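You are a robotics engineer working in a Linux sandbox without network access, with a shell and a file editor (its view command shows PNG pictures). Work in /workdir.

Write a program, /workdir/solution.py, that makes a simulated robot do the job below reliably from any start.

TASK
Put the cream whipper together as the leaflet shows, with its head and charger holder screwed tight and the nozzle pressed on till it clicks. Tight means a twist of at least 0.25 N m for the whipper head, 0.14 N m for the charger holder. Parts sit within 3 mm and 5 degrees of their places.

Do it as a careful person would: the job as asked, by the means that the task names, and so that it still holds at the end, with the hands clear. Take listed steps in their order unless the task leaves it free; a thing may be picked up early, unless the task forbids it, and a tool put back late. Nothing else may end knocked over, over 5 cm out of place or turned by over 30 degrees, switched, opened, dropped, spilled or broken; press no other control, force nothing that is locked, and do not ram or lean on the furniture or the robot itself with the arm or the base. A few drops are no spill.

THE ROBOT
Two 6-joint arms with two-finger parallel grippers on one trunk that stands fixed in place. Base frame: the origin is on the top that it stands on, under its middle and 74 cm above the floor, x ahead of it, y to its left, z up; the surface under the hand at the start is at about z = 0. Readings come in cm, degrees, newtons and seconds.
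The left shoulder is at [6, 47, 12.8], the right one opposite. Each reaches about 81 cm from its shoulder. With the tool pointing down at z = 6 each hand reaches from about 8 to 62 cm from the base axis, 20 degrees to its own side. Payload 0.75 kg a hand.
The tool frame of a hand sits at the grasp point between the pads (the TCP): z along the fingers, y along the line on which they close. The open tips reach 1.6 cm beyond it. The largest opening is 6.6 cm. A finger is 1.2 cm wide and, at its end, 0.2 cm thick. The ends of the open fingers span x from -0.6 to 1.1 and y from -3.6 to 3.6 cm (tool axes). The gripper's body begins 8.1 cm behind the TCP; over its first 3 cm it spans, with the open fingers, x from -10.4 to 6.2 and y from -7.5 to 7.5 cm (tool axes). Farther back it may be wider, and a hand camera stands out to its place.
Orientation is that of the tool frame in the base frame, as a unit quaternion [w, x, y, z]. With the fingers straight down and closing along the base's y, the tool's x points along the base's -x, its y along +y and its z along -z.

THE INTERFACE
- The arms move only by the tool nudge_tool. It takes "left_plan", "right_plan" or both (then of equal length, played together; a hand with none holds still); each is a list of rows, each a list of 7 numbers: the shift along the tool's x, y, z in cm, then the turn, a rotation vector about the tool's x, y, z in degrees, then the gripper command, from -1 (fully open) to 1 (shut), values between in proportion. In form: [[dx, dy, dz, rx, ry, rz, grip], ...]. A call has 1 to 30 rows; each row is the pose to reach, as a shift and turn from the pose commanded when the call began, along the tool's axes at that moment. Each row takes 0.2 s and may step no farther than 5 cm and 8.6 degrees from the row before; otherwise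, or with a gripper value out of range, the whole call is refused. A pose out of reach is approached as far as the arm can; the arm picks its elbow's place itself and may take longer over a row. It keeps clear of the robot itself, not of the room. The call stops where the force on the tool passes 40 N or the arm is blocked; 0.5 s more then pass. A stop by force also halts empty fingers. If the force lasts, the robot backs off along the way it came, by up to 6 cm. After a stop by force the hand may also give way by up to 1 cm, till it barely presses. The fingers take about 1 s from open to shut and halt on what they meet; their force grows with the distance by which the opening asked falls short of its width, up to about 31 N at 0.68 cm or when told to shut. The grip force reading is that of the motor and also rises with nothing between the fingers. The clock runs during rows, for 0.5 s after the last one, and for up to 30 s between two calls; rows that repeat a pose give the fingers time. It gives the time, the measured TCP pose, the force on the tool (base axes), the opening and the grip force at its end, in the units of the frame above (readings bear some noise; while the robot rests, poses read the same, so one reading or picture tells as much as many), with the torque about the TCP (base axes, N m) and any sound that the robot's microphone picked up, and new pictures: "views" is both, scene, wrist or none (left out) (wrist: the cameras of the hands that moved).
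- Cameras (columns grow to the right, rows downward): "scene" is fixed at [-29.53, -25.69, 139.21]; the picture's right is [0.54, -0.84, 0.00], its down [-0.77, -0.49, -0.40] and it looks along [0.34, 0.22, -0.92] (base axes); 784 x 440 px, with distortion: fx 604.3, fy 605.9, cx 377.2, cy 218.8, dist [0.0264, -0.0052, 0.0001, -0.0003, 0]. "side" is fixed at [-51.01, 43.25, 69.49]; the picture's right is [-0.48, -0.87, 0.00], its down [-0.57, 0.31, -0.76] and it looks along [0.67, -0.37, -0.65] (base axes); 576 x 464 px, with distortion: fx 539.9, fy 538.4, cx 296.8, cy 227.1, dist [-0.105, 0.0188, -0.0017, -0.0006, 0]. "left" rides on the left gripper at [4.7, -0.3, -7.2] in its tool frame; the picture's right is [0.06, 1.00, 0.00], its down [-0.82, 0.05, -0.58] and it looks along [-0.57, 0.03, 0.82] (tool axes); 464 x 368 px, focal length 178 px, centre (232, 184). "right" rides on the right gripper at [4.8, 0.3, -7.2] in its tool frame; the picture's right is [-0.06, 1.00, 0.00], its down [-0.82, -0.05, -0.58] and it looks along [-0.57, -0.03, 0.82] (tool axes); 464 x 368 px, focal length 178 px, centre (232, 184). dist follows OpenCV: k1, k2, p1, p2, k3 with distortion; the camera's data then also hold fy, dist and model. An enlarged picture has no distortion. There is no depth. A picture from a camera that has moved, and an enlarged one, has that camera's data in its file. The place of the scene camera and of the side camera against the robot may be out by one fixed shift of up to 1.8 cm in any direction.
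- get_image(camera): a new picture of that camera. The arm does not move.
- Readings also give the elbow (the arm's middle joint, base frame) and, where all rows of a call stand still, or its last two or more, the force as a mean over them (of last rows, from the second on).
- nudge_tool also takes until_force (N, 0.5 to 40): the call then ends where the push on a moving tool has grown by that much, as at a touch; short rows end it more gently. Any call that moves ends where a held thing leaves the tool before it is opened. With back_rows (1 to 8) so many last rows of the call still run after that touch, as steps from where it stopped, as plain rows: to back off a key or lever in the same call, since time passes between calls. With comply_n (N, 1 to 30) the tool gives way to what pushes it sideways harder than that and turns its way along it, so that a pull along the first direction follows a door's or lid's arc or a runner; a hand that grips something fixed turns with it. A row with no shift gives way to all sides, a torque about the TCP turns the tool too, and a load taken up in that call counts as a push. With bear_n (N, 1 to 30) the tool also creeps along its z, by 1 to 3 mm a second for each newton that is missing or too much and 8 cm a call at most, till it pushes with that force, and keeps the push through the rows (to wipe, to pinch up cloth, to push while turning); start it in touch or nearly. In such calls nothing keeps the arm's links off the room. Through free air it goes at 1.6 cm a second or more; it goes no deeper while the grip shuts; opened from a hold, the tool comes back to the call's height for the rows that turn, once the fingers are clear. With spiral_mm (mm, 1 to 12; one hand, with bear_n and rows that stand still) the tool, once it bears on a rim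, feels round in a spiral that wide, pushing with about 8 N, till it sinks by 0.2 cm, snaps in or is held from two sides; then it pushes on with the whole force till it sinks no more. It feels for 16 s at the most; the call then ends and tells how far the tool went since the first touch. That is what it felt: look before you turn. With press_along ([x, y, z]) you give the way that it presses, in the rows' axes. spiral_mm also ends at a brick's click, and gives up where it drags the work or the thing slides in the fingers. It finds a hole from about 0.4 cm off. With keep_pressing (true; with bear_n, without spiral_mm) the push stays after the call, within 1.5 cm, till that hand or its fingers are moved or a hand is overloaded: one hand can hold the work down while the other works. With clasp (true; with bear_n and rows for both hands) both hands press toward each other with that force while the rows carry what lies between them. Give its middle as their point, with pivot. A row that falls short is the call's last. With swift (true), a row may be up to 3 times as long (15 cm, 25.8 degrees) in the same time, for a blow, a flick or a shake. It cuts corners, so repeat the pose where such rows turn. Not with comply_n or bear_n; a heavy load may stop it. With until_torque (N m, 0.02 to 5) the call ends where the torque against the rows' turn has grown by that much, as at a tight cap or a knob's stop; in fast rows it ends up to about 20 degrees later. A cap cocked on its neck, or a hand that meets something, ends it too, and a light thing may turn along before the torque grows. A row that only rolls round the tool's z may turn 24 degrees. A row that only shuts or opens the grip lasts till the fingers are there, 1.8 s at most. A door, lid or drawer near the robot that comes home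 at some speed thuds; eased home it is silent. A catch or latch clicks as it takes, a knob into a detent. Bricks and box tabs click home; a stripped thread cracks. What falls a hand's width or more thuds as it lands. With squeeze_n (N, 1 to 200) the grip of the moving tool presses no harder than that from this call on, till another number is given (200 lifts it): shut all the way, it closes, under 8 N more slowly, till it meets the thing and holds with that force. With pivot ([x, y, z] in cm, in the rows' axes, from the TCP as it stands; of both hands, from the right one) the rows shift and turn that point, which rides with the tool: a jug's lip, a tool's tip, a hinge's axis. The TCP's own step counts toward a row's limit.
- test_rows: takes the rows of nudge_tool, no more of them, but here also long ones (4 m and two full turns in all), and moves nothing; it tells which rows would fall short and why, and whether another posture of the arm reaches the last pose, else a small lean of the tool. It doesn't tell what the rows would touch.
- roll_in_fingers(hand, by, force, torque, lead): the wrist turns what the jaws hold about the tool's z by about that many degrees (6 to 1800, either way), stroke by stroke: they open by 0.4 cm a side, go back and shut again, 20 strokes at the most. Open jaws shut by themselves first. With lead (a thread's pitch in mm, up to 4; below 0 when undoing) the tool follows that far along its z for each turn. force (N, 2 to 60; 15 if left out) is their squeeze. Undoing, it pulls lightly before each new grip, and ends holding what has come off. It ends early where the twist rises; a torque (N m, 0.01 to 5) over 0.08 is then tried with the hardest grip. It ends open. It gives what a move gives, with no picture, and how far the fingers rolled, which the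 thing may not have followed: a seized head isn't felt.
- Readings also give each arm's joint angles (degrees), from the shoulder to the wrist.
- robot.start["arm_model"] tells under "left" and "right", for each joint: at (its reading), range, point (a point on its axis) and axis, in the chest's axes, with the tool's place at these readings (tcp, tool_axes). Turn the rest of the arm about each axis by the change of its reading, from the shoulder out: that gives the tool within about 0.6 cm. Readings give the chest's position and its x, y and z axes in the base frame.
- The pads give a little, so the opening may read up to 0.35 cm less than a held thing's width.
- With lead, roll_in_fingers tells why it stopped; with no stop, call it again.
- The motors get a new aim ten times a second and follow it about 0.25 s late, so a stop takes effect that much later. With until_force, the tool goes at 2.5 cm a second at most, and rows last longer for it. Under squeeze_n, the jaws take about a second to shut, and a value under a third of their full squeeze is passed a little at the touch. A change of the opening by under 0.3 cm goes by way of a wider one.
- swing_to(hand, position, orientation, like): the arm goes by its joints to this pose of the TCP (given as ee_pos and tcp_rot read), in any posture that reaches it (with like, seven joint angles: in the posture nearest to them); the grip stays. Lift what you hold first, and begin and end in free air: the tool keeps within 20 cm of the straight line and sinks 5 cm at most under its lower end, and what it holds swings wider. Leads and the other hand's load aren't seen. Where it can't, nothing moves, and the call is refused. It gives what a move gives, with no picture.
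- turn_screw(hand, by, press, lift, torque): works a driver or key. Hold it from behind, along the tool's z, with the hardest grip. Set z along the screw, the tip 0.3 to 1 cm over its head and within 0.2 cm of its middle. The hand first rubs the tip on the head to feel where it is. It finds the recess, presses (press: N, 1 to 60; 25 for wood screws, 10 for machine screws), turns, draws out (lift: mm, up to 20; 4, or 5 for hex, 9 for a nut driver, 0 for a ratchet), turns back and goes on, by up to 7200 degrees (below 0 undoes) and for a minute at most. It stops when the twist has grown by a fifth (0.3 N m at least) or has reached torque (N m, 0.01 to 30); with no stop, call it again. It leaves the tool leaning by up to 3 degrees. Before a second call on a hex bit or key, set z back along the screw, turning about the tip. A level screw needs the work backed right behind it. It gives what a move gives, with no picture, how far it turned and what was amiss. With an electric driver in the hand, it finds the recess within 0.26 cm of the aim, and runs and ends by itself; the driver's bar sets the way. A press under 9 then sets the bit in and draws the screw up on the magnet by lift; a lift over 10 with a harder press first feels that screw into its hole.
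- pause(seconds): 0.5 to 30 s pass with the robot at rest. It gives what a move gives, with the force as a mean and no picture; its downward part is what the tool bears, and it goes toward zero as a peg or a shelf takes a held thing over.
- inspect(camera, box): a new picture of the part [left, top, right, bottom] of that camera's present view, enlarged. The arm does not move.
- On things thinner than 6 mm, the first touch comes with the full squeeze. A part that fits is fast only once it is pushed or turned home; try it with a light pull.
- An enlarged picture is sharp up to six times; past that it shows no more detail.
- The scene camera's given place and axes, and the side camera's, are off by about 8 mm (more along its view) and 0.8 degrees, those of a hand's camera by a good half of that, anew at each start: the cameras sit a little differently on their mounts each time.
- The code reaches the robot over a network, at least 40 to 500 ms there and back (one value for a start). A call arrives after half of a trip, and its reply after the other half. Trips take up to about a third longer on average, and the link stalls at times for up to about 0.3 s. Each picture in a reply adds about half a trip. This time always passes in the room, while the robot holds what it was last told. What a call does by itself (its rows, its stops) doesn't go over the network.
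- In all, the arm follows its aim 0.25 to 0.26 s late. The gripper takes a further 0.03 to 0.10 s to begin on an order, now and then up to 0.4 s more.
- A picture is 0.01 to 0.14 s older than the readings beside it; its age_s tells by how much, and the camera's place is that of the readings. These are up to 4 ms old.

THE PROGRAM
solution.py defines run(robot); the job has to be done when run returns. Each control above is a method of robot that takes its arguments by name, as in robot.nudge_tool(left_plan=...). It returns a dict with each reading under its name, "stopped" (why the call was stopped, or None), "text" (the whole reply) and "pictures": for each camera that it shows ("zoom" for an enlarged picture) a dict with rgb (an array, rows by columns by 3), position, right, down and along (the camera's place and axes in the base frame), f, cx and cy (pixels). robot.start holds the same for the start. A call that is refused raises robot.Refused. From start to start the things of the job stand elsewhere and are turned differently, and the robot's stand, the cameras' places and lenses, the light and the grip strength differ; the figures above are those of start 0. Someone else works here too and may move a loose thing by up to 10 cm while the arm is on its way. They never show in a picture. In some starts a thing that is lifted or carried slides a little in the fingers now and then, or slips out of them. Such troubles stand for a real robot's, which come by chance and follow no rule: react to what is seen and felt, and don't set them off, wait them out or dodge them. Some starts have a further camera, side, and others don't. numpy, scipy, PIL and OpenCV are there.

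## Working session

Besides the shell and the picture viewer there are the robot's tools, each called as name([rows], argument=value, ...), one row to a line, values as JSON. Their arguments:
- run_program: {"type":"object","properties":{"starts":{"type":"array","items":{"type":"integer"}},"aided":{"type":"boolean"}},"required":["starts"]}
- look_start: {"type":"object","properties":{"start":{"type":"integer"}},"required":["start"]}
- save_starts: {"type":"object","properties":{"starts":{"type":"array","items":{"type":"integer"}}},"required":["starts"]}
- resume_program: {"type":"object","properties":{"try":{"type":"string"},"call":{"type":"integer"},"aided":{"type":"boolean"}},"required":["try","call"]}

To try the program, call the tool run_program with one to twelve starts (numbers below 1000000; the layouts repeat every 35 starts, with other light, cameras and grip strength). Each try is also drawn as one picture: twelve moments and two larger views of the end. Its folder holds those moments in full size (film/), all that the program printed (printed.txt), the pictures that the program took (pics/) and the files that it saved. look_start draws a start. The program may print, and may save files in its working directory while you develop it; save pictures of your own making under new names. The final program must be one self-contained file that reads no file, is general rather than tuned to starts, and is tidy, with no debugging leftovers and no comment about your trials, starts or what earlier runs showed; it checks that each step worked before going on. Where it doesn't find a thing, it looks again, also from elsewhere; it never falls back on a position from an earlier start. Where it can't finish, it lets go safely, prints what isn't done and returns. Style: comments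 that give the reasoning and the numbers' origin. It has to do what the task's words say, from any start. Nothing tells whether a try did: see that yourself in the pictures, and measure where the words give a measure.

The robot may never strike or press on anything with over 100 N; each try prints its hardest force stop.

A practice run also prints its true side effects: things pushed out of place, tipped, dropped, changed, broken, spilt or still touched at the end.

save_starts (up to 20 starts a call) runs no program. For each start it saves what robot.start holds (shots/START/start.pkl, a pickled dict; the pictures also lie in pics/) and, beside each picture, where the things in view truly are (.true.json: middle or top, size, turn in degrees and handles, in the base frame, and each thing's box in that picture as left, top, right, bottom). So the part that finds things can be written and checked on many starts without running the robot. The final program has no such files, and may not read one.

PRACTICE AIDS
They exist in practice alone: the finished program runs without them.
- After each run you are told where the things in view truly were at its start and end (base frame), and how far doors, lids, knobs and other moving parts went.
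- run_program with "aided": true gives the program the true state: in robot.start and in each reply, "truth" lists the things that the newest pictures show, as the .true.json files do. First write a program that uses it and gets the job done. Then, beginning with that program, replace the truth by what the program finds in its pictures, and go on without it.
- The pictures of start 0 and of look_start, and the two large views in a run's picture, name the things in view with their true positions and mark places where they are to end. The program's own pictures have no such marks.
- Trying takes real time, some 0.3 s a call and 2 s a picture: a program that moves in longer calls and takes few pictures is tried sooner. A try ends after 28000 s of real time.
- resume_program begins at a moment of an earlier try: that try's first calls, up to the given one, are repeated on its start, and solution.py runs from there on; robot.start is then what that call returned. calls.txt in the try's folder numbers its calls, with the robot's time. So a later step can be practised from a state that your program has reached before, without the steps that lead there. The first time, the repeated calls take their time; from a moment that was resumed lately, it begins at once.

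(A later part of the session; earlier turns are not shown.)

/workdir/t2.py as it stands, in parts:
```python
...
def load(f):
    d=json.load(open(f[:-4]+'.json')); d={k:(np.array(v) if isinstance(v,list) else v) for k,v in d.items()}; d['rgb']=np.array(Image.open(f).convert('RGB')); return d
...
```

```bash
cd /workdir; cat src/a_math.py src/b_vision.py
```

```text
import cv2
import numpy as np
from scipy import ndimage
from scipy.linalg import block_diag
from scipy.optimize import least_squares
from scipy.spatial import ConvexHull
from scipy.spatial.transform import Rotation

UP = np.array([0.0, 0.0, 1.0])


# ---------------------------------------------------------------- poses (cm, degrees)

def vec(*v):
    return np.array(v, float)


def unit(v):
    return v / np.maximum(np.linalg.norm(v, axis=-1, keepdims=True), 1e-9)


def norm(v):
    return float(np.linalg.norm(v))


def turn(v):
    """Rotation matrix of a rotation vector in degrees."""
    return cv2.Rodrigues(np.radians(np.asarray(v, float)))[0]


def turn_of(R):
    return np.degrees(cv2.Rodrigues(R)[0].ravel())


def spin(angle):
    return turn([0, 0, angle])


def pitch(angle):
    return turn([0, angle, 0])


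def between(a, b):
    """The shortest rotation that takes direction a to direction b."""
    axis = np.cross(unit(a), unit(b))
    return turn(unit(axis) * np.degrees(np.arctan2(norm(axis), unit(a) @ unit(b))))


def angle_between(a, b):
    return float(np.degrees(np.arccos(np.clip(unit(a) @ unit(b), -1, 1))))


def bearing(v):
    return float(np.degrees(np.arctan2(v[1], v[0])))


def wrap(angle, period=360.0):
    return (angle + period / 2) % period - period / 2


class Pose:
    """A rigid placement; a @ b chains two of them, a(points) maps points."""

    def __init__(self, p=(0, 0, 0), R=np.eye(3)):
        self.p, self.R = np.array(p, float), np.array(R, float)

    def __matmul__(self, other):
        return Pose(self(other.p), self.R @ other.R)

    def __call__(self, points):
        return np.asarray(points, float) @ self.R.T + self.p

    def inv(self):
        return Pose(-self.R.T @ self.p, self.R.T)

    def moved(self, shift, rotation=(0, 0, 0)):
        """Shifted and turned about its own origin, both given in the outer axes."""
        return Pose(self.p + shift, turn(rotation) @ self.R)

    @property
    def axis(self):
        return self.R[:, 2]

    @property
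    def yaw(self):
        return bearing(self.R[:, 0])


# ---------------------------------------------------------------- pictures and outlines

class View:
    """A picture and its camera. Edges are sought in two channels: brightness and warmth (red against blue)."""

    def __init__(self, picture, pose=None):
        self.rgb = picture["rgb"]
        self.h, self.w = self.rgb.shape[:2]
        axes = np.c_[picture["right"], picture["down"], picture["along"]]
        self.given = Pose(picture["position"], Rotation.from_matrix(axes).as_matrix())
        self.pose = pose or self.given
        self.f = vec(picture["f"], picture.get("fy", picture["f"]))
        self.centre = vec(picture["cx"], picture["cy"]) - 0.5  # array indices name pixel centres
        self.k = list(picture.get("dist", (0, 0)))[:2]
        self.covers = []  # (shape, pose) of what is known to stand in the way, such as the fingers
        self._slopes = {}

    def pixels(self, points):
        q = self.pose.inv()(points)
        xy = q[..., :2] / np.maximum(q[..., 2:], 0.5)
        r2 = np.minimum((xy ** 2).sum(-1, keepdims=True), 1.0)
        return self.centre + self.f * xy * (1 + self.k[0] * r2 + self.k[1] * r2 ** 2)

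    def rays(self, pixels):
        xy = raw = (np.asarray(pixels, float) - self.centre) / self.f
        for _ in range(4 if any(self.k) else 0):
            r2 = (xy ** 2).sum(-1, keepdims=True)
            xy = raw / (1 + self.k[0] * r2 + self.k[1] * r2 ** 2)
        return np.concatenate([xy, np.ones_like(xy[..., :1])], -1) @ self.pose.R.T

    def on_level(self, pixels, z):
        """Where the pixels' rays meet the level plane at height z."""
        d = self.rays(pixels)
        return self.pose.p + d * ((z - self.pose.p[2]) / np.minimum(d[..., 2], -1e-3))[..., None]

    def scale(self, point):
        """Pixels per cm at a point."""
        return self.f[0] / max((point - self.pose.p) @ self.pose.axis, 1.0)

    def inside(self, uv, margin=2):
        return ((uv[..., 0] > margin) & (uv[..., 0] < self.w - 1 - margin)
                & (uv[..., 1] > margin) & (uv[..., 1] < self.h - 1 - margin))

    def slopes(self, blur):
        """Gradients (brightness u, v, warmth u, v), scaled so that a step reads as its relative height."""
        if blur not in self._slopes:
            rgb = self.rgb.astype(np.float32)
            grey = cv2.GaussianBlur(rgb.mean(2), (0, 0), blur)
            floor = 0.25 * np.percentile(grey, 75) + 4  # keeps the grain of dark areas from counting
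            warm = cv2.GaussianBlur(rgb[..., 0] - rgb[..., 2], (0, 0), blur) / (grey + floor)
            level = cv2.GaussianBlur(grey, (0, 0), 2 * blur + 1) + floor
            gain = 2.5 * np.hypot(blur, 0.8) / 8
            self._slopes[blur] = gain * np.dstack([
                cv2.Sobel(grey, -1, 1, 0) / level, cv2.Sobel(grey, -1, 0, 1) / level,
                cv2.Sobel(warm, -1, 1, 0), cv2.Sobel(warm, -1, 0, 1)])
        return self._slopes[blur]

    def edge_strength(self, uv, normal, cue, blur):
        """How well pixels uv (n, m, 2) show an edge with these normals (n, 2) and cues (n, 2)."""
        uv = uv.astype(np.float32)
        g = cv2.remap(self.slopes(blur), uv[..., 0], uv[..., 1], cv2.INTER_LINEAR)
        nu, nv = normal[:, :1], normal[:, 1:]
        across = np.stack([g[..., 0] * nu + g[..., 1] * nv, g[..., 2] * nu + g[..., 3] * nv])
        along = np.stack([g[..., 1] * nu - g[..., 0] * nv, g[..., 3] * nu - g[..., 2] * nv])
        w = cue.T[:, :, None]
        signed = (w * across).sum(0) - np.abs((w * along).sum(0))
        either = np.hypot(*across) - np.hypot(*along)
        return np.maximum(np.where(cue.any(1)[:, None], signed, either), 0)


# What changes on crossing an edge outward, as weights on (brightness, warmth).
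ANY, LIGHTER, DARKER = (0, 0), (1, 0), (-1, 0)
FROM_BLUE, TO_BLUE, FROM_GOLD, FROM_WHITE = (0, 0.7), (0, -0.7), (0, -0.8), (-0.6, 1.6)


class Shape:
    """A part as turned solids plus the marked edges that show well in a picture."""

    def __init__(self, solids, rings=(), lines=(), blocks=()):
        # solid: (centre xy, closed profile [(r, z)] running outward, up and back in, cue or None, z range)
        # ring: (centre xy, r, z, cue); line: (start, end, outward, cue); block: (pose, half sizes)
        self.solids = [(vec(*c, 0), np.array(p, float), cue, span) for c, p, cue, span in solids]
        self.rings, self.lines, self.blocks = rings, lines, blocks
        self.round = not lines
        self.height = max([p[:, 1].max() for _, p, _, _ in self.solids], default=0.0)
        self.radius = max([p[:, 0].max() + norm(c) for c, p, _, _ in self.solids], default=1.0)
        self.middle = vec(0, 0, self.height / 2)
        self.sections = []
        for _, profile, _, _ in self.solids:  # cross-sections at 0.2 mm, shaved so that an edge can't hide itself
            both = np.r_[profile, profile[::-1] * (-1, 1)]
            mask = np.zeros((int(self.height * 50) + 10, 400), np.uint8)
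            cv2.fillPoly(mask, [np.int32(np.round(both * 50)) + (200, 5)], 1)
            self.sections.append(cv2.erode(mask, np.ones((3, 3), np.uint8))[:, 200:] > 0)

    def contains(self, q):
        hit = np.zeros(q.shape[:-1], bool)
        for (c, _, _, _), section in zip(self.solids, self.sections):
            i = np.clip(np.round(q[..., 2] * 50).astype(int) + 5, 0, len(section) - 1)
            j = np.minimum(np.round(np.hypot(q[..., 0] - c[0], q[..., 1] - c[1]) * 50).astype(int), 199)
            hit |= section[i, j]
        for pose, half in self.blocks:
            hit |= (np.abs(pose.inv()(q)) < np.array(half) - 0.03).all(-1)
        return hit

    def hides(self, points, eye):
        """Which points (own frame) this shape hides from the eye."""
        d = unit(eye - points)
        reach = np.hypot(self.radius, self.height / 2) + 1.5
        start = np.maximum(((self.middle - points) * d).sum(1) - reach, 0.06)
        t = start[:, None] + 2 * reach * np.linspace(0, 1, 70) ** 1.5
        return self.contains(points[:, None] + t[..., None] * d[:, None]).any(1)

    def outline(self, eye, step):
        """Rows (point, tangent, outward, cue, edge number) of the edges seen from the eye, in the own frame."""
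        rows = []

        def add(points, tangent, outward, cue, number):
            n = len(points)
            rows.append(np.c_[points, np.broadcast_to(tangent, (n, 3)), np.broadcast_to(outward, (n, 3)),
                              np.broadcast_to(cue, (n, 2)), np.full(n, number)])

        def circle(r):
            a = np.linspace(0, 2 * np.pi, max(10, int(2 * np.pi * r / step)), endpoint=False)
            return np.c_[np.cos(a), np.sin(a), 0 * a], np.c_[-np.sin(a), np.cos(a), 0 * a]

        def spaced(a, b):
            n = max(1, int(round(norm(b - a) / step)))
            return a + (b - a) * ((np.arange(n) + 0.5) / n)[:, None]

        for number, (c, r, z, cue) in enumerate(self.rings):
            radial, tangent = circle(r)
            add(vec(*c, z) + r * radial, tangent, radial, cue, number)
        for number, (a, b, outward, cue) in enumerate(self.lines, 50):
            add(spaced(a, b), unit(b - a), outward, cue, number)
        for index, (c, profile, cue, span) in enumerate(self.solids):
            if cue is None:
                continue
            e = eye - c
            rho, phi = max(np.hypot(e[0], e[1]), 1e-6), np.arctan2(e[1], e[0])
            normals = unit(np.diff(profile, axis=0))[:, ::-1] * (1, -1)
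            for i, ((r, z), (nr, nz)) in enumerate(zip(profile, normals)):
                r2, z2 = profile[i + 1]
                number = 100 * (index + 1) + i
                if i and r > 0 and span[0] <= z <= span[1]:  # a corner is outline where one of its faces turns away
                    radial, tangent = circle(r)
                    mr, mz = normals[i - 1]
                    lean = radial @ e - r
                    keep = (mr * lean + mz * (e[2] - z)) * (nr * lean + nz * (e[2] - z)) < 0
                    if mr * nz - mz * nr > 0 and keep.any():
                        add((c + z * UP + r * radial)[keep], tangent[keep],
                            ((nr + mr) * radial + (nz + mz) * UP)[keep], cue, number)
                cosine = (nr * r + nz * (z - e[2])) / (nr * rho) if nr > 0.05 else 2
                if abs(cosine) < 1 and span[0] <= min(z, z2) and max(z, z2) <= span[1]:
                    for a in (phi + np.arccos(cosine), phi - np.arccos(cosine)):  # the two grazing lines of a cone
                        radial = vec(np.cos(a), np.sin(a), 0)
                        p, q = c + r * radial + z * UP, c + r2 * radial + z2 * UP
                        add(spaced(p, q), unit(q - p), nr * radial + nz * UP, cue, number + 50)
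        rows = np.concatenate(rows) if rows else np.zeros((0, 12))
        return rows[~self.hides(rows[:, :3], eye)]


class Outline:
    """The edges of a placed shape that a view should show."""

    def __init__(self, view, shape, pose, others=(), spacing=4.0, clip=True):
        step = np.clip(spacing / view.scale(pose(shape.middle)), 0.06, 0.7)
        rows = shape.outline(pose.inv()(view.pose.p), step)
        self.total = max(len(rows), 1)
        points = pose(rows[:, :3])
        keep = (points - view.pose.p) @ view.pose.axis > 1
        for other, place in [*others, *view.covers]:
            keep &= ~other.hides(place.inv()(points), place.inv()(view.pose.p))
        uv = view.pixels(points)
        if clip:
            keep &= view.inside(uv)
        rows, self.points, self.uv = rows[keep], points[keep], uv[keep]
        self.local, self.cue, self.number = rows[:, :3], rows[:, 9:11], rows[:, 11].astype(int)
        tangent = view.pixels(self.points + 0.01 * rows[:, 3:6] @ pose.R.T) - self.uv
        outward = view.pixels(self.points + 0.01 * rows[:, 6:9] @ pose.R.T) - self.uv
        normal = unit(tangent[:, ::-1] * (1, -1))
        self.normal = normal * np.where((normal * outward).sum(1) < 0, -1, 1)[:, None]
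        self.view = view

    def __len__(self):
        return len(self.uv)

    def offsets(self, reach):
        """For each point the distance (px, outward) to the likeliest edge within reach, and the trust in it."""
        blur = 0.8 if reach < 5 else 1.5
        t = np.arange(-1.5 * reach - 1, 1.5 * reach + 1.01, 0.5)
        s = self.view.edge_strength(self.uv[:, None] + t[:, None] * self.normal[:, None], self.normal, self.cue, blur)
        peak = np.zeros(s.shape, bool)
        peak[:, 1:-1] = (s[:, 1:-1] >= s[:, :-2]) & (s[:, 1:-1] > s[:, 2:])
        merit = peak * s ** 2 / (s ** 2 + 0.12 ** 2)
        best = np.clip((merit * np.exp(-0.5 * (t / reach) ** 2)).argmax(1), 2, len(t) - 3)
        n = np.arange(len(s))
        left, mid, right = s[n, best - 2], s[n, best], s[n, best + 2]
        shift = np.clip(0.5 * (right - left) / np.maximum(2 * mid - left - right, 1e-6), -0.5, 0.5)
        return t[best] + shift, merit[n, best]

    def best_shift(self, reach, blur=1.5):
        """The shift in the picture (px) that lays the outline best on edges, and its merit (0 to 1)."""
        axis = np.arange(-reach, reach + 0.01, max(blur, reach / 45))
        shifts = np.stack(np.meshgrid(axis, axis), -1).reshape(-1, 2)
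        pick = slice(None, None, max(1, len(self) // 120))
        s = self.view.edge_strength(self.uv[pick, None] + shifts, self.normal[pick], self.cue[pick], blur)
        merit = (s / (s + 0.1)).mean(0) * (1 - 0.1 * (shifts ** 2).sum(1) / reach ** 2)
        return shifts[merit.argmax()], float(merit.max())

    def sensitivity(self, origin):
        """Outward pixel motion per cm of shift and per degree of turn about the origin (n, 6)."""
        d = np.stack([((self.view.pixels(self.points + 0.01 * e) - self.uv) * self.normal).sum(1) / 0.01
                      for e in np.eye(3)], 1)
        return np.c_[d, np.radians(np.cross(self.points - origin, d))]


def fit(view, shape, pose, loose, reach=0.0, others=(), origin=None):
    """Lay a shape on the picture's edges, starting from a guess.

    loose: how far the guess may be out (shifts in cm, then turns in degrees about the origin, in the outer axes).
    reach: pixels within which the outline is first sought as a whole.
    """
    origin = shape.middle if origin is None else origin
    loose = np.asarray(loose, float)
    outline = Outline(view, shape, pose, others)
    if len(outline) < 8:
        return Fit(view, shape, pose, outline)
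    moved = np.zeros(6)
    if reach:
        shift, _ = outline.best_shift(reach, 1.5 if view.scale(pose.p) * shape.radius > 15 else 0.8)
        J = outline.sensitivity(pose(origin))[:, :3]
        moved[:3] = np.linalg.solve(J.T @ J + np.diag(loose[:3] ** -2.0) * 10, J.T @ (outline.normal @ shift))
        pose = pose.moved(moved[:3])
    widest = np.clip(0.17 * view.scale(pose.p), 2.0, 8.0)
    for window in np.geomspace(widest, 1.5, 6):
        outline = Outline(view, shape, pose, others, spacing=np.clip(view.scale(pose.p) / 8, 1.5, 4))
        if len(outline) < 8:
            break
        gaps, trust = outline.offsets(window)
        J = outline.sensitivity(pose(origin))
        step = np.zeros(6)
        for _ in range(3):
            w = trust / (1 + ((gaps - J @ step) / (window / 2)) ** 2) * min(1, 60 / len(gaps)) / (window / 3) ** 2
            step = np.linalg.solve(J.T @ (w[:, None] * J) + np.diag(loose ** -2), J.T @ (w * gaps) - moved / loose ** 2)
        moved += step
        centre = pose(origin)
        pose = Pose(centre + step[:3], turn(step[3:]) @ pose.R) @ Pose(-origin)
    return Fit(view, shape, pose, Outline(view, shape, pose, others, spacing=np.clip(view.scale(pose.p) / 8, 1.5, 4)))


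class Fit:
    """A fitted pose; merit is the share of its visible outline that lies on an edge, shown the share that is visible."""

    def __init__(self, view, shape, pose, outline):
        self.view, self.shape, self.pose, self.outline = view, shape, pose, outline
        self.shown, self.merit = len(outline) / outline.total, 0.0
        if len(outline) >= 8:
            slack = 0.6 + 0.02 * view.scale(pose.p)  # the models are good to about 0.2 mm
            self.gaps, trust = outline.offsets(1.5 * slack)
            self.trust = trust / (1 + (self.gaps / slack) ** 4)
            self.merit = float(self.trust.mean())

    def evidence(self):
        """(S, b): the edges say S @ move = b for a small move of the shape about its middle, in units of the error."""
        middle = self.pose(self.shape.middle)
        scale = self.view.scale(middle)
        bias = 0.012 + 0.2 / scale  # cm by which an edge may be misplaced all round
        w = np.sqrt(self.trust * min(1, 30 / len(self.trust))) / (bias * scale)
        Q, S = np.linalg.qr(self.outline.sensitivity(middle) * w[:, None])
        ray = middle - self.view.pose.p
        doubt = np.diag([0.04 ** 2] * 3 + [(0.1 + np.degrees(bias / max(self.shape.height, self.shape.radius))) ** 2] * 3)
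        doubt[:3, :3] += np.outer(ray, ray) * (0.003 + bias / self.shape.radius) ** 2  # size tells depth only roughly
        white = np.linalg.inv(np.linalg.cholesky(np.eye(6) + S @ doubt @ S.T))
        return white @ S, white @ Q.T @ (w * self.gaps)
```

```bash
cd /workdir; cat src/c_parts.py src/d_kin.py src/e_survey.py src/x_exp.py
```

```text
# ---------------------------------------------------------------- the parts (cm; measured in enlarged pictures)

MID = (0, 0)
ALL = (-1, 99)
HEAD_TOP, INLET_TOP, STEM_TOP = 2.9, 4.4, 4.13
INLET, STEM = (1.37, 0), (-1.76, 0)


def lever():
    pose = Pose((-1.0, 2.85, 3.85), turn([17, 0, 0]))
    half = vec(0.58, 1.45, 0.16)
    corners = [pose(half * s) for s in ((-1, -1, 1), (1, -1, 1), (1, 1, 1), (-1, 1, 1))]
    lines = [(a, b, np.cross(b - a, pose.axis), LIGHTER) for a, b in zip(corners, corners[1:] + corners[:1])]
    return dict(lines=lines, blocks=[(pose, half)])


BOTTLE = Shape([(MID, [(0, 0), (3.12, 0), (3.12, 0.95), (3.05, 1.0), (3.05, 9.7), (2.93, 10.25), (2.35, 11.6),
                       (2.35, 13.4), (2.14, 13.4), (2.14, 2), (0, 2)], ANY, (5, 11))],
               [(MID, 2.14, 13.4, LIGHTER), (MID, 2.34, 13.4, DARKER), (MID, 3.12, 0.02, LIGHTER), (MID, 3.05, 1.01, DARKER)])
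GASKET = Shape([(MID, [(1.62, 0), (1.85, 0), (2.05, 0.4), (2.05, 0.66), (2.35, 0.66), (2.35, 1.06), (2.3, 1.1), (1.57, 1.1), (1.62, 0)],
                 FROM_BLUE, (0.6, 1.2))],
               [(MID, 1.62, 0.02, TO_BLUE)])
HEAD = Shape([(MID, [(0, 0), (2.9, 0), (2.92, HEAD_TOP - 0.16), (2.78, HEAD_TOP), (0, HEAD_TOP)], ANY, ALL),
              (INLET, [(0, 2), (1.04, 2), (1.04, INLET_TOP - 0.1), (0.95, INLET_TOP), (0.7, INLET_TOP), (0.48, INLET_TOP - 0.3), (0.48, 3), (0, 3)], None, ALL),
              (STEM, [(0, 2), (0.43, 2), (0.43, STEM_TOP - 0.15), (0.3, STEM_TOP), (0, STEM_TOP)], None, ALL)],
             [(MID, 2.78, HEAD_TOP, DARKER), (INLET, 0.7, INLET_TOP, LIGHTER), (INLET, 0.95, INLET_TOP, DARKER),
              (INLET, 1.04, 2.98, LIGHTER), (STEM, 0.3, STEM_TOP, DARKER), (STEM, 0.43, 2.98, LIGHTER)], **lever())
CHARGER = Shape([(MID, [(0, 0), (0.4, 0), (0.4, 0.9), (0.87, 1.9), (0.87, 5.6), (0.8, 5.94), (0.62, 6.22), (0.34, 6.41), (0, 6.48)],
                  FROM_GOLD, ALL)])
HOLDER = Shape([(MID, [(0, 0), (1.44, 0), (1.44, 6.69), (0.95, 7.2), (0, 7.2)], LIGHTER, ALL)],
               [(MID, 0.93, 7.2, DARKER)])
NOZZLE = Shape([(MID, [(0, 0), (0.87, 0), (0.79, 1.0), (0.74, 3.0), (0.46, 4.28), (0.43, 4.4), (0.27, 4.4), (0.27, 3), (0, 3)], FROM_WHITE, (-1, 4.3))],
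               [(MID, 0.27, 4.4, LIGHTER), (MID, 0.43, 4.4, DARKER)])


# Tool frame, y counted from a finger's inner face; triangulated from hand pictures at four openings.
TIP, TIP_X = 1.6, 0.33  # the tips end 1.6 cm beyond the TCP; their middle lies a little toward the hand camera
FINGER_EDGES = [((0.83, 0.31, 1.4), (1.32, 1.36, -1.0), (1, 0.5, 0.4)), ((0.82, -0.01, 1.63), (-0.13, -0.01, 1.63), (0, -1, 1)),
                ((-0.27, 0.01, 1.4), (-1.15, 0.26, -1.0), (-1, -1, 0.3))]
FINGER_HULL = np.array([(0.9, -0.05, 1.7), (-0.25, -0.05, 1.7), (0.9, 0.3, 1.7), (1.7, 0.6, -2.5), (1.8, 2.2, -2.5),
                        (2.7, 1.0, -5), (2.7, 3.2, -5), (-2.8, 0.6, -5.4), (2.7, 4.2, -8), (-3.5, 4.2, -8), (-3.5, 0.8, -8)])


class Fingers(Shape):
    """The two fingers at an opening: their edges calibrate the hand camera, their hulls tell what they hide."""

    def __init__(self, opening, edges=False):
        def placed(points, side):
            return (np.array(points, float) + (0, opening / 2, 0)) * (1, side, 1)

        super().__init__([], lines=[(placed(a, s), placed(b, s), vec(*out) * (1, s, 1), LIGHTER)
                                    for a, b, out in FINGER_EDGES for s in (-1, 1)])
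        self.radius, self.middle = opening / 2 + 1, vec(0, 0, 0.5)
        self.hulls = [] if edges else [ConvexHull(placed(FINGER_HULL, s)).equations for s in (-1, 1)]

    def hides(self, points, eye):
        hidden = np.zeros(len(points), bool)
        for faces in self.hulls:  # clip each line of sight against the hull's faces
            far, near = points @ faces[:, :3].T + faces[:, 3], faces[:, :3] @ eye + faces[:, 3]
            t = near / np.where(np.abs(near - far) < 1e-9, 1e-9, near - far)
            enter, leave = np.where(near > far, t, 0).max(1), np.where(near > far, 1, t).min(1)
            hidden |= np.maximum(enter, 0) < np.minimum(leave, 1)
        return hidden


# ---------------------------------------------------------------- arm geometry

# Lengths and joint ranges as in robot.start["arm_model"]. Angles here are: waist, shoulder, elbow, forearm roll,
# wrist pitch, wrist roll, all right-handed (the left arm's readings mirror the three rolls).
SHOULDER = {"left": vec(6, 47, 12.8), "right": vec(6, -47, 12.8)}
UPPER, FORE, HAND = vec(6, 0, 30), 30.0, 19.97
LOWEST, HIGHEST = vec(-175, -104, 2, -175, -105, -175), vec(175, 70, 178, 175, 126, 175)


def links(side, a):
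    """Elbow point, wrist point and tool pose for joint angles a."""
    R = spin(a[0]) @ pitch(a[1])
    elbow = SHOULDER[side] + R @ UPPER
    R = R @ pitch(a[2])
    wrist = elbow + FORE * R[:, 2]
    R = R @ spin(a[3]) @ pitch(a[4]) @ spin(a[5])
    return elbow, wrist, Pose(wrist + HAND * R[:, 2], R)


def joints(side, tool, roll=0.0):
    """Joint angles (elbow up, wrist roll nearest to roll) that give this tool pose, or None if too far."""
    w = tool.p - HAND * tool.axis - SHOULDER[side]
    d, upper = norm(w), norm(UPPER)
    if not 8 < d < upper + FORE - 0.01:
        return None
    sight = np.degrees(np.arctan2(np.hypot(w[0], w[1]), w[2]))
    arm = sight - np.degrees(np.arccos((d * d + upper ** 2 - FORE ** 2) / (2 * d * upper)))
    fore = sight + np.degrees(np.arccos((d * d + FORE ** 2 - upper ** 2) / (2 * d * FORE)))
    shoulder = arm - bearing(UPPER[::-2])
    M = (spin(bearing(w)) @ pitch(fore)).T @ tool.R
    bend = np.degrees(np.arccos(np.clip(M[2, 2], -1, 1)))
    twist = bearing(M[:, 2])
    last = bearing(((spin(twist) @ pitch(bend)).T @ M)[:, 0])
    return vec(bearing(w), shoulder, fore - shoulder, twist, bend, roll + wrap(last - roll))


def hinges(side, a):
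    """A point on each joint's axis and the axis' direction."""
    elbow, wrist, tool = links(side, a)
    across = spin(a[0])[:, 1]
    fore = unit(wrist - elbow)
    points = [SHOULDER[side], SHOULDER[side], elbow, wrist, wrist, wrist]
    return np.array(points), np.array([UP, across, across, fore, turn(fore * a[3]) @ across, tool.axis])


# ---------------------------------------------------------------- calibration

class Survey:
    """One least-squares estimate of the arms' joint offsets, all cameras' mounts and the places of standing things.

    The readings are some degrees off, but constant joint offsets explain nearly all of that. Things of known shape
    that stand upright on the table serve as landmarks: every sighting of one improves the whole estimate.
    """

    def __init__(self):
        self.x, self.prior, self.sigma = np.zeros(0), np.zeros(0), np.zeros(0)
        self.index, self.mounts, self.sightings = {}, {}, []
        self.cov = np.zeros((0, 0))

    def declare(self, key, value, sigma):
        self.index[key] = np.arange(len(self.x), len(self.x) + len(value))
        self.x, self.prior, self.sigma = np.r_[self.x, value], np.r_[self.prior, value], np.r_[self.sigma, sigma]
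        self.cov = block_diag(self.cov, np.diag(np.square(sigma)))

    def __getitem__(self, key):
        return self.x[self.index[key]]

    def add_camera(self, name, mount):
        """mount: the given pose, of a hand camera in its tool's frame. The sigmas are the stated errors."""
        self.mounts[name] = mount
        if name in SHOULDER:
            self.declare(name, np.zeros(6), [0.5] * 3 + [0.4] * 3)
            self.declare((name, "joints"), np.zeros(6), [1.2, 1.2, 1.5, 2.5, 2.5, 2.0])
            self.declare((name, "foot"), np.zeros(3), [0.3, 0.3, 0.1])
        else:
            self.declare(name, np.zeros(6), [1.2] * 3 + [0.6] * 3)

    def add_mark(self, pose, rise=0.003):
        """A new landmark (x, y, z, yaw); rise is how far its height is in doubt."""
        key = len(self.index)
        self.declare(key, [*pose.p, pose.yaw], [20, 20, rise, 90])
        return key

    def mark(self, key):
        return Pose(self[key][:3], spin(self[key][3]))

    def mount(self, name):
        return self.mounts[name].moved(self[name][:3], self[name][3:])

    def tool(self, side, angles):
        """Where the tool truly is at these joint readings."""
        return links(side, angles + self[side, "joints"])[2].moved(self[side, "foot"])

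    def angles(self, side, tool, roll=0.0):
        """The joint readings at which the tool is truly at this pose, or None."""
        a = joints(side, tool.moved(-self[side, "foot"]), roll)
        return None if a is None else a - self[side, "joints"]

    def camera(self, name, angles=None):
        return self.mount(name) if angles is None else self.tool(name, angles) @ self.mount(name)

    def _drift(self, name, angles, point, key):
        """How a landmark moves against a camera (shift at the point, turn) per unit of each unknown."""
        J = np.zeros((6, len(self.x)))

        def hinge(columns, origins, axes):
            J[:, columns] = -np.r_[np.radians(np.cross(axes, point - origins)).T, axes.T]

        frame = np.eye(3) if angles is None else self.tool(name, angles).R
        J[:3, self.index[name][:3]] = -frame
        hinge(self.index[name][3:], self.camera(name, angles).p, frame.T)
        if angles is not None and key != "fingers":
            hinge(self.index[name, "joints"], *hinges(name, angles + self[name, "joints"]))
            J[:3, self.index[name, "foot"]] = -np.eye(3)
        if key not in ("fingers", None):
            J[[0, 1, 2, 5], self.index[key]] = 1
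        return J

    def doubt(self, view, point, key=None):
        """Standard deviation (cm across the line of sight) of where a view should show a landmark's point."""
        J = self._drift(view.name, view.angles, point, key)[:3]
        J = view.pose.R[:, :2].T @ J
        return float(np.sqrt(np.linalg.eigvalsh(J @ self.cov @ J.T)[-1]))

    def add(self, found, key):
        """Record a fit as a sighting of a landmark, or of the camera's own fingers."""
        view = found.view
        S, b = found.evidence()
        self.sightings.append((view.name, view.angles, key, found.shape, view.pose.inv() @ found.pose,
                               S @ block_diag(view.pose.R, view.pose.R), b))

    def _residual(self, name, angles, key, shape, seen, S, b):
        camera = self.camera(name, angles)
        seen = camera @ seen
        expected = self.tool(name, angles) if key == "fingers" else self.mark(key)
        turned = turn_of(between(seen.axis, expected.axis) if shape.round else expected.R @ seen.R.T)
        S = S @ block_diag(camera.R.T, camera.R.T)
        J = self._drift(name, angles, seen(shape.middle), key)
        if shape.round:
            J[5] = 0
        return S @ np.r_[expected(shape.middle) - seen(shape.middle), turned] - b, S @ J

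    def surprise(self, found, key):
        """By how many standard deviations a fit disagrees with all that is known of a landmark."""
        self.add(found, key)
        r, J = self._residual(*self.sightings.pop())
        return float(np.sqrt(r @ np.linalg.solve(np.eye(6) + J @ self.cov @ J.T, r)))

    def solve(self, rounds=3):
        """Gauss-Newton; after the first round, sightings that fit badly lose their weight."""
        for n in range(rounds):
            H, g = np.diag(self.sigma ** -2), (self.prior - self.x) / self.sigma ** 2
            for sighting in self.sightings:
                r, J = self._residual(*sighting)
                w = 1 / (1 + r @ r / 16) if n else 1 / np.sqrt(1 + r @ r / 400)
                H += w * J.T @ J
                g -= w * J.T @ r
            self.cov = np.linalg.inv(H)
            self.x = self.x + self.cov @ g
import pickle
np.set_printoptions(precision=2, suppress=True, linewidth=170)
def q2R(q): return Rotation.from_quat([q[1], q[2], q[3], q[0]]).as_matrix()
class X:
    def __init__(s,robot,h):
        s.r=robot; s.h=h; s.s=robot.start; s.grip=-1; s.cmd=s.read(); s.log=[('start',robot.start)]
    def read(s): return Pose(s.s[s.h+'_ee_pos'],q2R(s.s[s.h+'_tcp_rot']))
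    def q(s): return joints(s.h,s.read())
    def rows(s,poses,**k):
        rows=[]
        for P in poses:
            d=s.cmd.inv()@P; rows.append([*map(float,d.p),*map(float,turn_of(d.R)),float(s.grip)])
        s.s=s.r.nudge_tool(**{s.h+'_plan':rows},**k); s.cmd=poses[-1]; return s.s
    def to(s,P,step=3,hold=0,**k):
        d=P.p-s.cmd.p; w=turn_of(P.R@s.cmd.R.T); n=int(max(1,np.ceil(norm(d)/step),np.ceil(norm(w)/8)))
        return s.rows([s.cmd.moved(d*i/n,w*i/n) for i in range(1,n+1)]+[P]*hold,**k)
    def F(s): return s.s[s.h+'_force'],s.s[s.h+'_wrist_torque']
    def save(s): pickle.dump(s.log,open('log.pkl','wb'))
def down(az): return spin(az)@pitch(180)
```

```bash
cd /workdir; cat t10.py; cat src/e3.py; python3 -c "
import pickle
L=pickle.load(open('runs/005_start6/log.pkl','rb'))
s=L[3][1]
print({k:v for k,v in s.items() if k not in('pictures','truth')})
for e in L:
    if e[1].get('pictures'):
        p=e[1]['pictures']; 
        for k,v in p.items(): print(k,{a:b for a,b in v.items() if a!='rgb'})
        print(e[1].get('truth'))
        break
"; ls runs/005_start6
```

```text
from dv import *
h='right'
L=pickle.load(open('runs/004_start6/log.pkl','rb')); st=L[0][1]; T={x['name']:x for t,r in L for x in r['truth']}
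S=Survey()
def rd(r): return Pose(r[h+'_ee_pos'],q2R(r[h+'_tcp_rot']))
S.add_camera(h,rd(st).inv()@View(st['pictures'][h]).given); S.add_camera('scene',View(st['pictures']['scene']).given)
M={}
for t,r in L:
    if t.startswith('scene'):
        n=t[6:]; v=View(r['pictures']['zoom']); v.name='scene'; v.angles=None
        f=fit(v,SH[n],tpose(T[n]),[2,2,.01,.01,.01,10],60); M[n]=S.add_mark(f.pose); S.add(f,M[n])
S.solve()
def hv(r,p):
    a=joints(h,rd(r),r[h+'_joint angles'][6]); v=View(p,S.camera(h,a)); v.name=h; v.angles=a; v.covers=[(Fingers(6.6),S.tool(h,a))]; return v
ims=[]
for k,(t,r) in enumerate(L):
    if t[0]=='w':
        w=r; t0=time.time()
        if len(S.sightings)<7:
            v=hv(r,r['pictures'][h]); tool=S.tool(h,v.angles); v.covers=[]; f=fit(v,Fingers(6.6,True),tool,[.6]*3+[.1]*3,30); print('fing',f.merit,(tool.inv()@f.pose).p); S.add(f,'fingers'); S.solve()
        txt=''
        for n in ['whipper gasket','whipper bottle','charger holder','whipper head','gas charger','whipper nozzle']:
            v=hv(r,r['pictures'][h]); p=S.mark(M[n]); d=S.doubt(v,p(SH[n].middle),M[n])
            f=fit(v,SH[n],p,[d+.1]*3+[.5,.5,2],3*d*v.scale(p.p)+2,[(SH[m],S.mark(M[m])) for m in M if m!=n])
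            if f.shown>.5 and f.merit>.25:
                s=S.surprise(f,M[n]); txt+=f' {n[-6:]} d{d:.2f} m{f.merit:.2f} s{s:.1f}'
                if s<6: S.add(f,M[n]); S.solve(2)
        if k<17 or k%4==0: print(txt,'|',S[h,'joints'],S[h][:3],'%.1fs'%(time.time()-t0))
    if t[0]=='z':
        n=t[2:]; v=hv(w,r['pictures']['zoom']); p=S.mark(M[n]); f=fit(v,SH[n],p,[.3,.3,.02,.1,.1,3],20); print(t,round(f.merit,2),f.pose.p-p.p,round(S.surprise(f,M[n]),1)); S.add(f,M[n]); S.solve()
print(S[h],S[h,'foot'],np.array([S[M[n]][:2]-tpose(T[n]).p[:2] for n in M]).T)
def run(robot):
    x=X(robot,'right'); h='right'
    print(x.q(), x.s['right_joint angles'])
    x.to(Pose([22,-30,20],down(45)))
    for g in (-1,-.4,.2,.7,1):
        x.grip=g; r=x.to(x.cmd,hold=3,views='wrist'); x.log.append(('f',r)); x.log.append(('fz',robot.inspect(camera=h,box=[132,100,332,260]))); print(g,r['right_gripper_width'],r['right_finger_force'])
    x.grip=-1
    x.to(Pose([20,-12,22],down(68)))
    a0=joints(h,x.cmd); print('lag',a0-x.q(),x.F())
    sc=vec(1,1,1,2,2,2)
    for d in list(np.arange(1,6)*.2)+list(1-np.arange(1,11)*.2)+list(-1+np.arange(1,6)*.2):
        a=a0+d*sc; x.to(links(h,a)[2]); print(round(d,1),'q',x.q()-a0,'lag',a-x.q(),x.F())
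    for i in range(3):
        x.s=robot.pause(seconds=2); print('pause lag',a-x.q(),x.F())
    for amp in (.6,.6,1.):
        x.rows([links(h,a0+sc*amp*(-.8)**i)[2] for i in range(14)]+[links(h,a0)[2]]); print('dither',a0-x.q(),x.read().p-x.cmd.p,x.F())
    for P in ([20,-25,10],[20,-25,25],[20,-4,25],[20,-4,12],[20,-4,25]):
        x.to(Pose(P,down(68))); a=joints(h,x.cmd); print(P,'lag',a-x.q(),x.read().p-x.cmd.p,x.F())
        x.rows([links(h,a+sc*.7*(-.8)**i)[2] for i in range(14)]+[links(h,a)[2]]); print('  dither',a-x.q(),x.read().p-x.cmd.p,x.F())
    x.save()
{'stopped': None, 'text': "time: 5.9\nleft_ee_pos: [30.06, 47.06, 32.49]\nleft_tcp_rot: [-0.006, 0.001, 1.0, 0.001]\nleft_force: [-1.1, 0.3, -1.7]\nleft_mean force: [-1.76, 0.44, -1.78]\nleft_wrist_torque: [-0.06, -0.19, -0.03]\nleft_gripper_width: 6.6\nleft_finger_force: 0.1\nleft_joint angles: [-0.1, -19.1, 0.0, 90.9, -0.1, 108.9, -0.2]\nleft_elbow: [1.74, 46.98, 42.94]\nright_ee_pos: [22.14, -30.13, 20.11]\nright_tcp_rot: [0.003, -0.383, 0.924, -0.004]\nright_force: [1.2, 0.3, 3.5]\nright_mean force: [1.4, 0.64, 3.76]\nright_wrist_torque: [-0.08, 0.21, 0.02]\nright_gripper_width: 4.59\nright_finger_force: 0.1\nright_joint angles: [46.8, -23.7, 0.0, 118.6, -0.6, 84.9, 1.8]\nright_elbow: [1.57, -52.0, 42.45]\nright joints allow a turn about the tool's z of: [170.0, -170.0]\nchest position: [-0.02, -0.01, 12.8]\nchest axes: [[1.0, 0.0, 0.0], [0.0, 1.0, 0.0], [0.0, 0.0, 1.0]]", 'time': 5.9, 'left_ee_pos': [30.06, 47.06, 32.49], 'left_tcp_rot': [-0.006, 0.001, 1.0, 0.001], 'left_force': [-1.1, 0.3, -1.7], 'left_mean force': [-1.76, 0.44, -1.78], 'left_wrist_torque': [-0.06, -0.19, -0.03], 'left_gripper_width': 6.6, 'left_finger_force': 0.1, 'left_joint angles': [-0.1, -19.1, 0.0, 90.9, -0.1, 108.9, -0.2], 'left_elbow':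 [1.74, 46.98, 42.94], 'right_ee_pos': [22.14, -30.13, 20.11], 'right_tcp_rot': [0.003, -0.383, 0.924, -0.004], 'right_force': [1.2, 0.3, 3.5], 'right_mean force': [1.4, 0.64, 3.76], 'right_wrist_torque': [-0.08, 0.21, 0.02], 'right_gripper_width': 4.59, 'right_finger_force': 0.1, 'right_joint angles': [46.8, -23.7, 0.0, 118.6, -0.6, 84.9, 1.8], 'right_elbow': [1.57, -52.0, 42.45], "right joints allow a turn about the tool's z of": [170.0, -170.0], 'chest position': [-0.02, -0.01, 12.8], 'chest axes': [[1.0, 0.0, 0.0], [0.0, 1.0, 0.0], [0.0, 0.0, 1.0]]}
scene {'position': array([-15.73, -19.38, 112.81]), 'right': array([ 0.236 , -0.9717,  0.    ]), 'down': array([-0.9037, -0.2195, -0.3676]), 'along': array([ 0.3572,  0.0868, -0.93  ]), 'f': 417.3, 'cx': 377.2, 'cy': 218.8, 'fy': 418.4, 'dist': array([ 0.0264, -0.0052,  0.0001, -0.0003,  0.    ]), 'model': 'radial', 'age_s': 0.044}
right {'position': array([ 28.09, -47.91,  40.96]), 'right': array([0.058 , 0.9983, 0.0027]), 'down': array([ 0.8234, -0.0494,  0.5653]), 'along': array([ 0.5645, -0.0306, -0.8249]), 'f': 178.5, 'cx': 232.0, 'cy': 184.0, 'age_s': 0.014}
left {'position': array([25.45, 46.72, 39.63]), 'right': array([-0.0594,  0.9982,  0.0015]), 'down': array([0.8226, 0.0481, 0.5667]), 'along': array([ 0.5656,  0.0349, -0.8239]), 'f': 178.5, 'cx': 232.0, 'cy': 184.0, 'age_s': 0.014}
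side {'position': array([-46.21, -69.71, 119.4 ]), 'right': array([ 0.6536, -0.7568,  0.    ]), 'down': array([-0.5569, -0.481 , -0.6771]), 'along': array([ 0.5125,  0.4426, -0.7359]), 'f': 573.0, 'cx': 296.8, 'cy': 227.1, 'fy': 571.4, 'dist': array([-0.105 ,  0.0188, -0.0017, -0.0006,  0.    ]), 'model': 'radial', 'age_s': 0.034}
[{'name': 'whipper bottle', 'centre': [14.6, -20.1, 6.7], 'size': [6.2, 6.2, 13.4], 'yaw': -94.0, 'tilt': 0, 'foot_top_z': [0.0, 13.4]}, {'name': 'whipper gasket', 'centre': [23.6, -13.4, 0.6], 'size': [4.7, 4.7, 1.1], 'yaw': 18.0, 'tilt': 0, 'foot_top_z': [0.0, 1.1]}, {'name': 'gas charger', 'centre': [9.3, 6.2, 3.3], 'size': [1.8, 1.8, 6.5], 'yaw': -153.0, 'tilt': 0, 'foot_top_z': [0.0, 6.5]}, {'name': 'whipper head', 'centre': [-2.4, -19.5, 2.2], 'size': [5.8, 7.1, 4.4], 'yaw': 170.0, 'tilt': 0, 'foot_top_z': [0.0, 4.4]}, {'name': 'charger holder', 'centre': [4.7, -10.9, 3.6], 'size': [2.9, 2.9, 7.2], 'yaw': -18.0, 'tilt': 0, 'foot_top_z': [0.0, 7.2]}, {'name': 'whipper nozzle', 'centre': [24.1, -1.0, 2.2], 'size': [1.8, 1.7, 4.4], 'yaw': -99.0, 'tilt': 0, 'foot_top_z': [0.0, 4.4]}, {'name': 'espresso cup', 'centre': [51.0, 21.0, 2.8], 'size': [8.4, 6.0, 5.6], 'yaw': -90.0, 'tilt': 0, 'foot_top_z': [0.0, 5.6], 'handles': [[51.0, 17.1, 3.7]]}]
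calls.txt
film
film.png
log.pkl
pics
printed.txt
solution.py
```

look_start(start=6)

```text
time: 0.0
left_ee_pos: [30.07, 47.03, 32.48]
left_tcp_rot: [-0.006, 0.001, 1.0, 0.0]
left_force: [0.3, -0.1, 0.0]
left_wrist_torque: [-0.04, -0.05, -0.01]
left_gripper_width: 6.6
left_finger_force: 0.1
left_joint angles: [-0.1, -19.1, 0.0, 90.9, 0.0, 108.9, -0.2]
left_elbow: [1.74, 46.98, 42.94]
right_ee_pos: [32.72, -48.13, 33.71]
right_tcp_rot: [-0.007, 0.0, 1.0, 0.001]
right_force: [-0.4, -0.2, 0.4]
right_wrist_torque: [-0.02, 0.0, -0.02]
right_gripper_width: 6.6
right_finger_force: 0.1
right_joint angles: [-2.5, -13.3, 0.0, 83.2, 0.1, 110.9, -2.5]
right_elbow: [4.91, -46.96, 43.44]
chest position: [-0.02, -0.01, 12.8]
chest axes: [[1.0, -0.0002, 0.0], [0.0002, 1.0, 0.0], [0.0, 0.0, 1.0]]
pictures: runs/006_start6/pics/000_scene.png, runs/006_start6/pics/000_right.png, runs/006_start6/pics/000_left.png, runs/006_start6/pics/000_side.png
```

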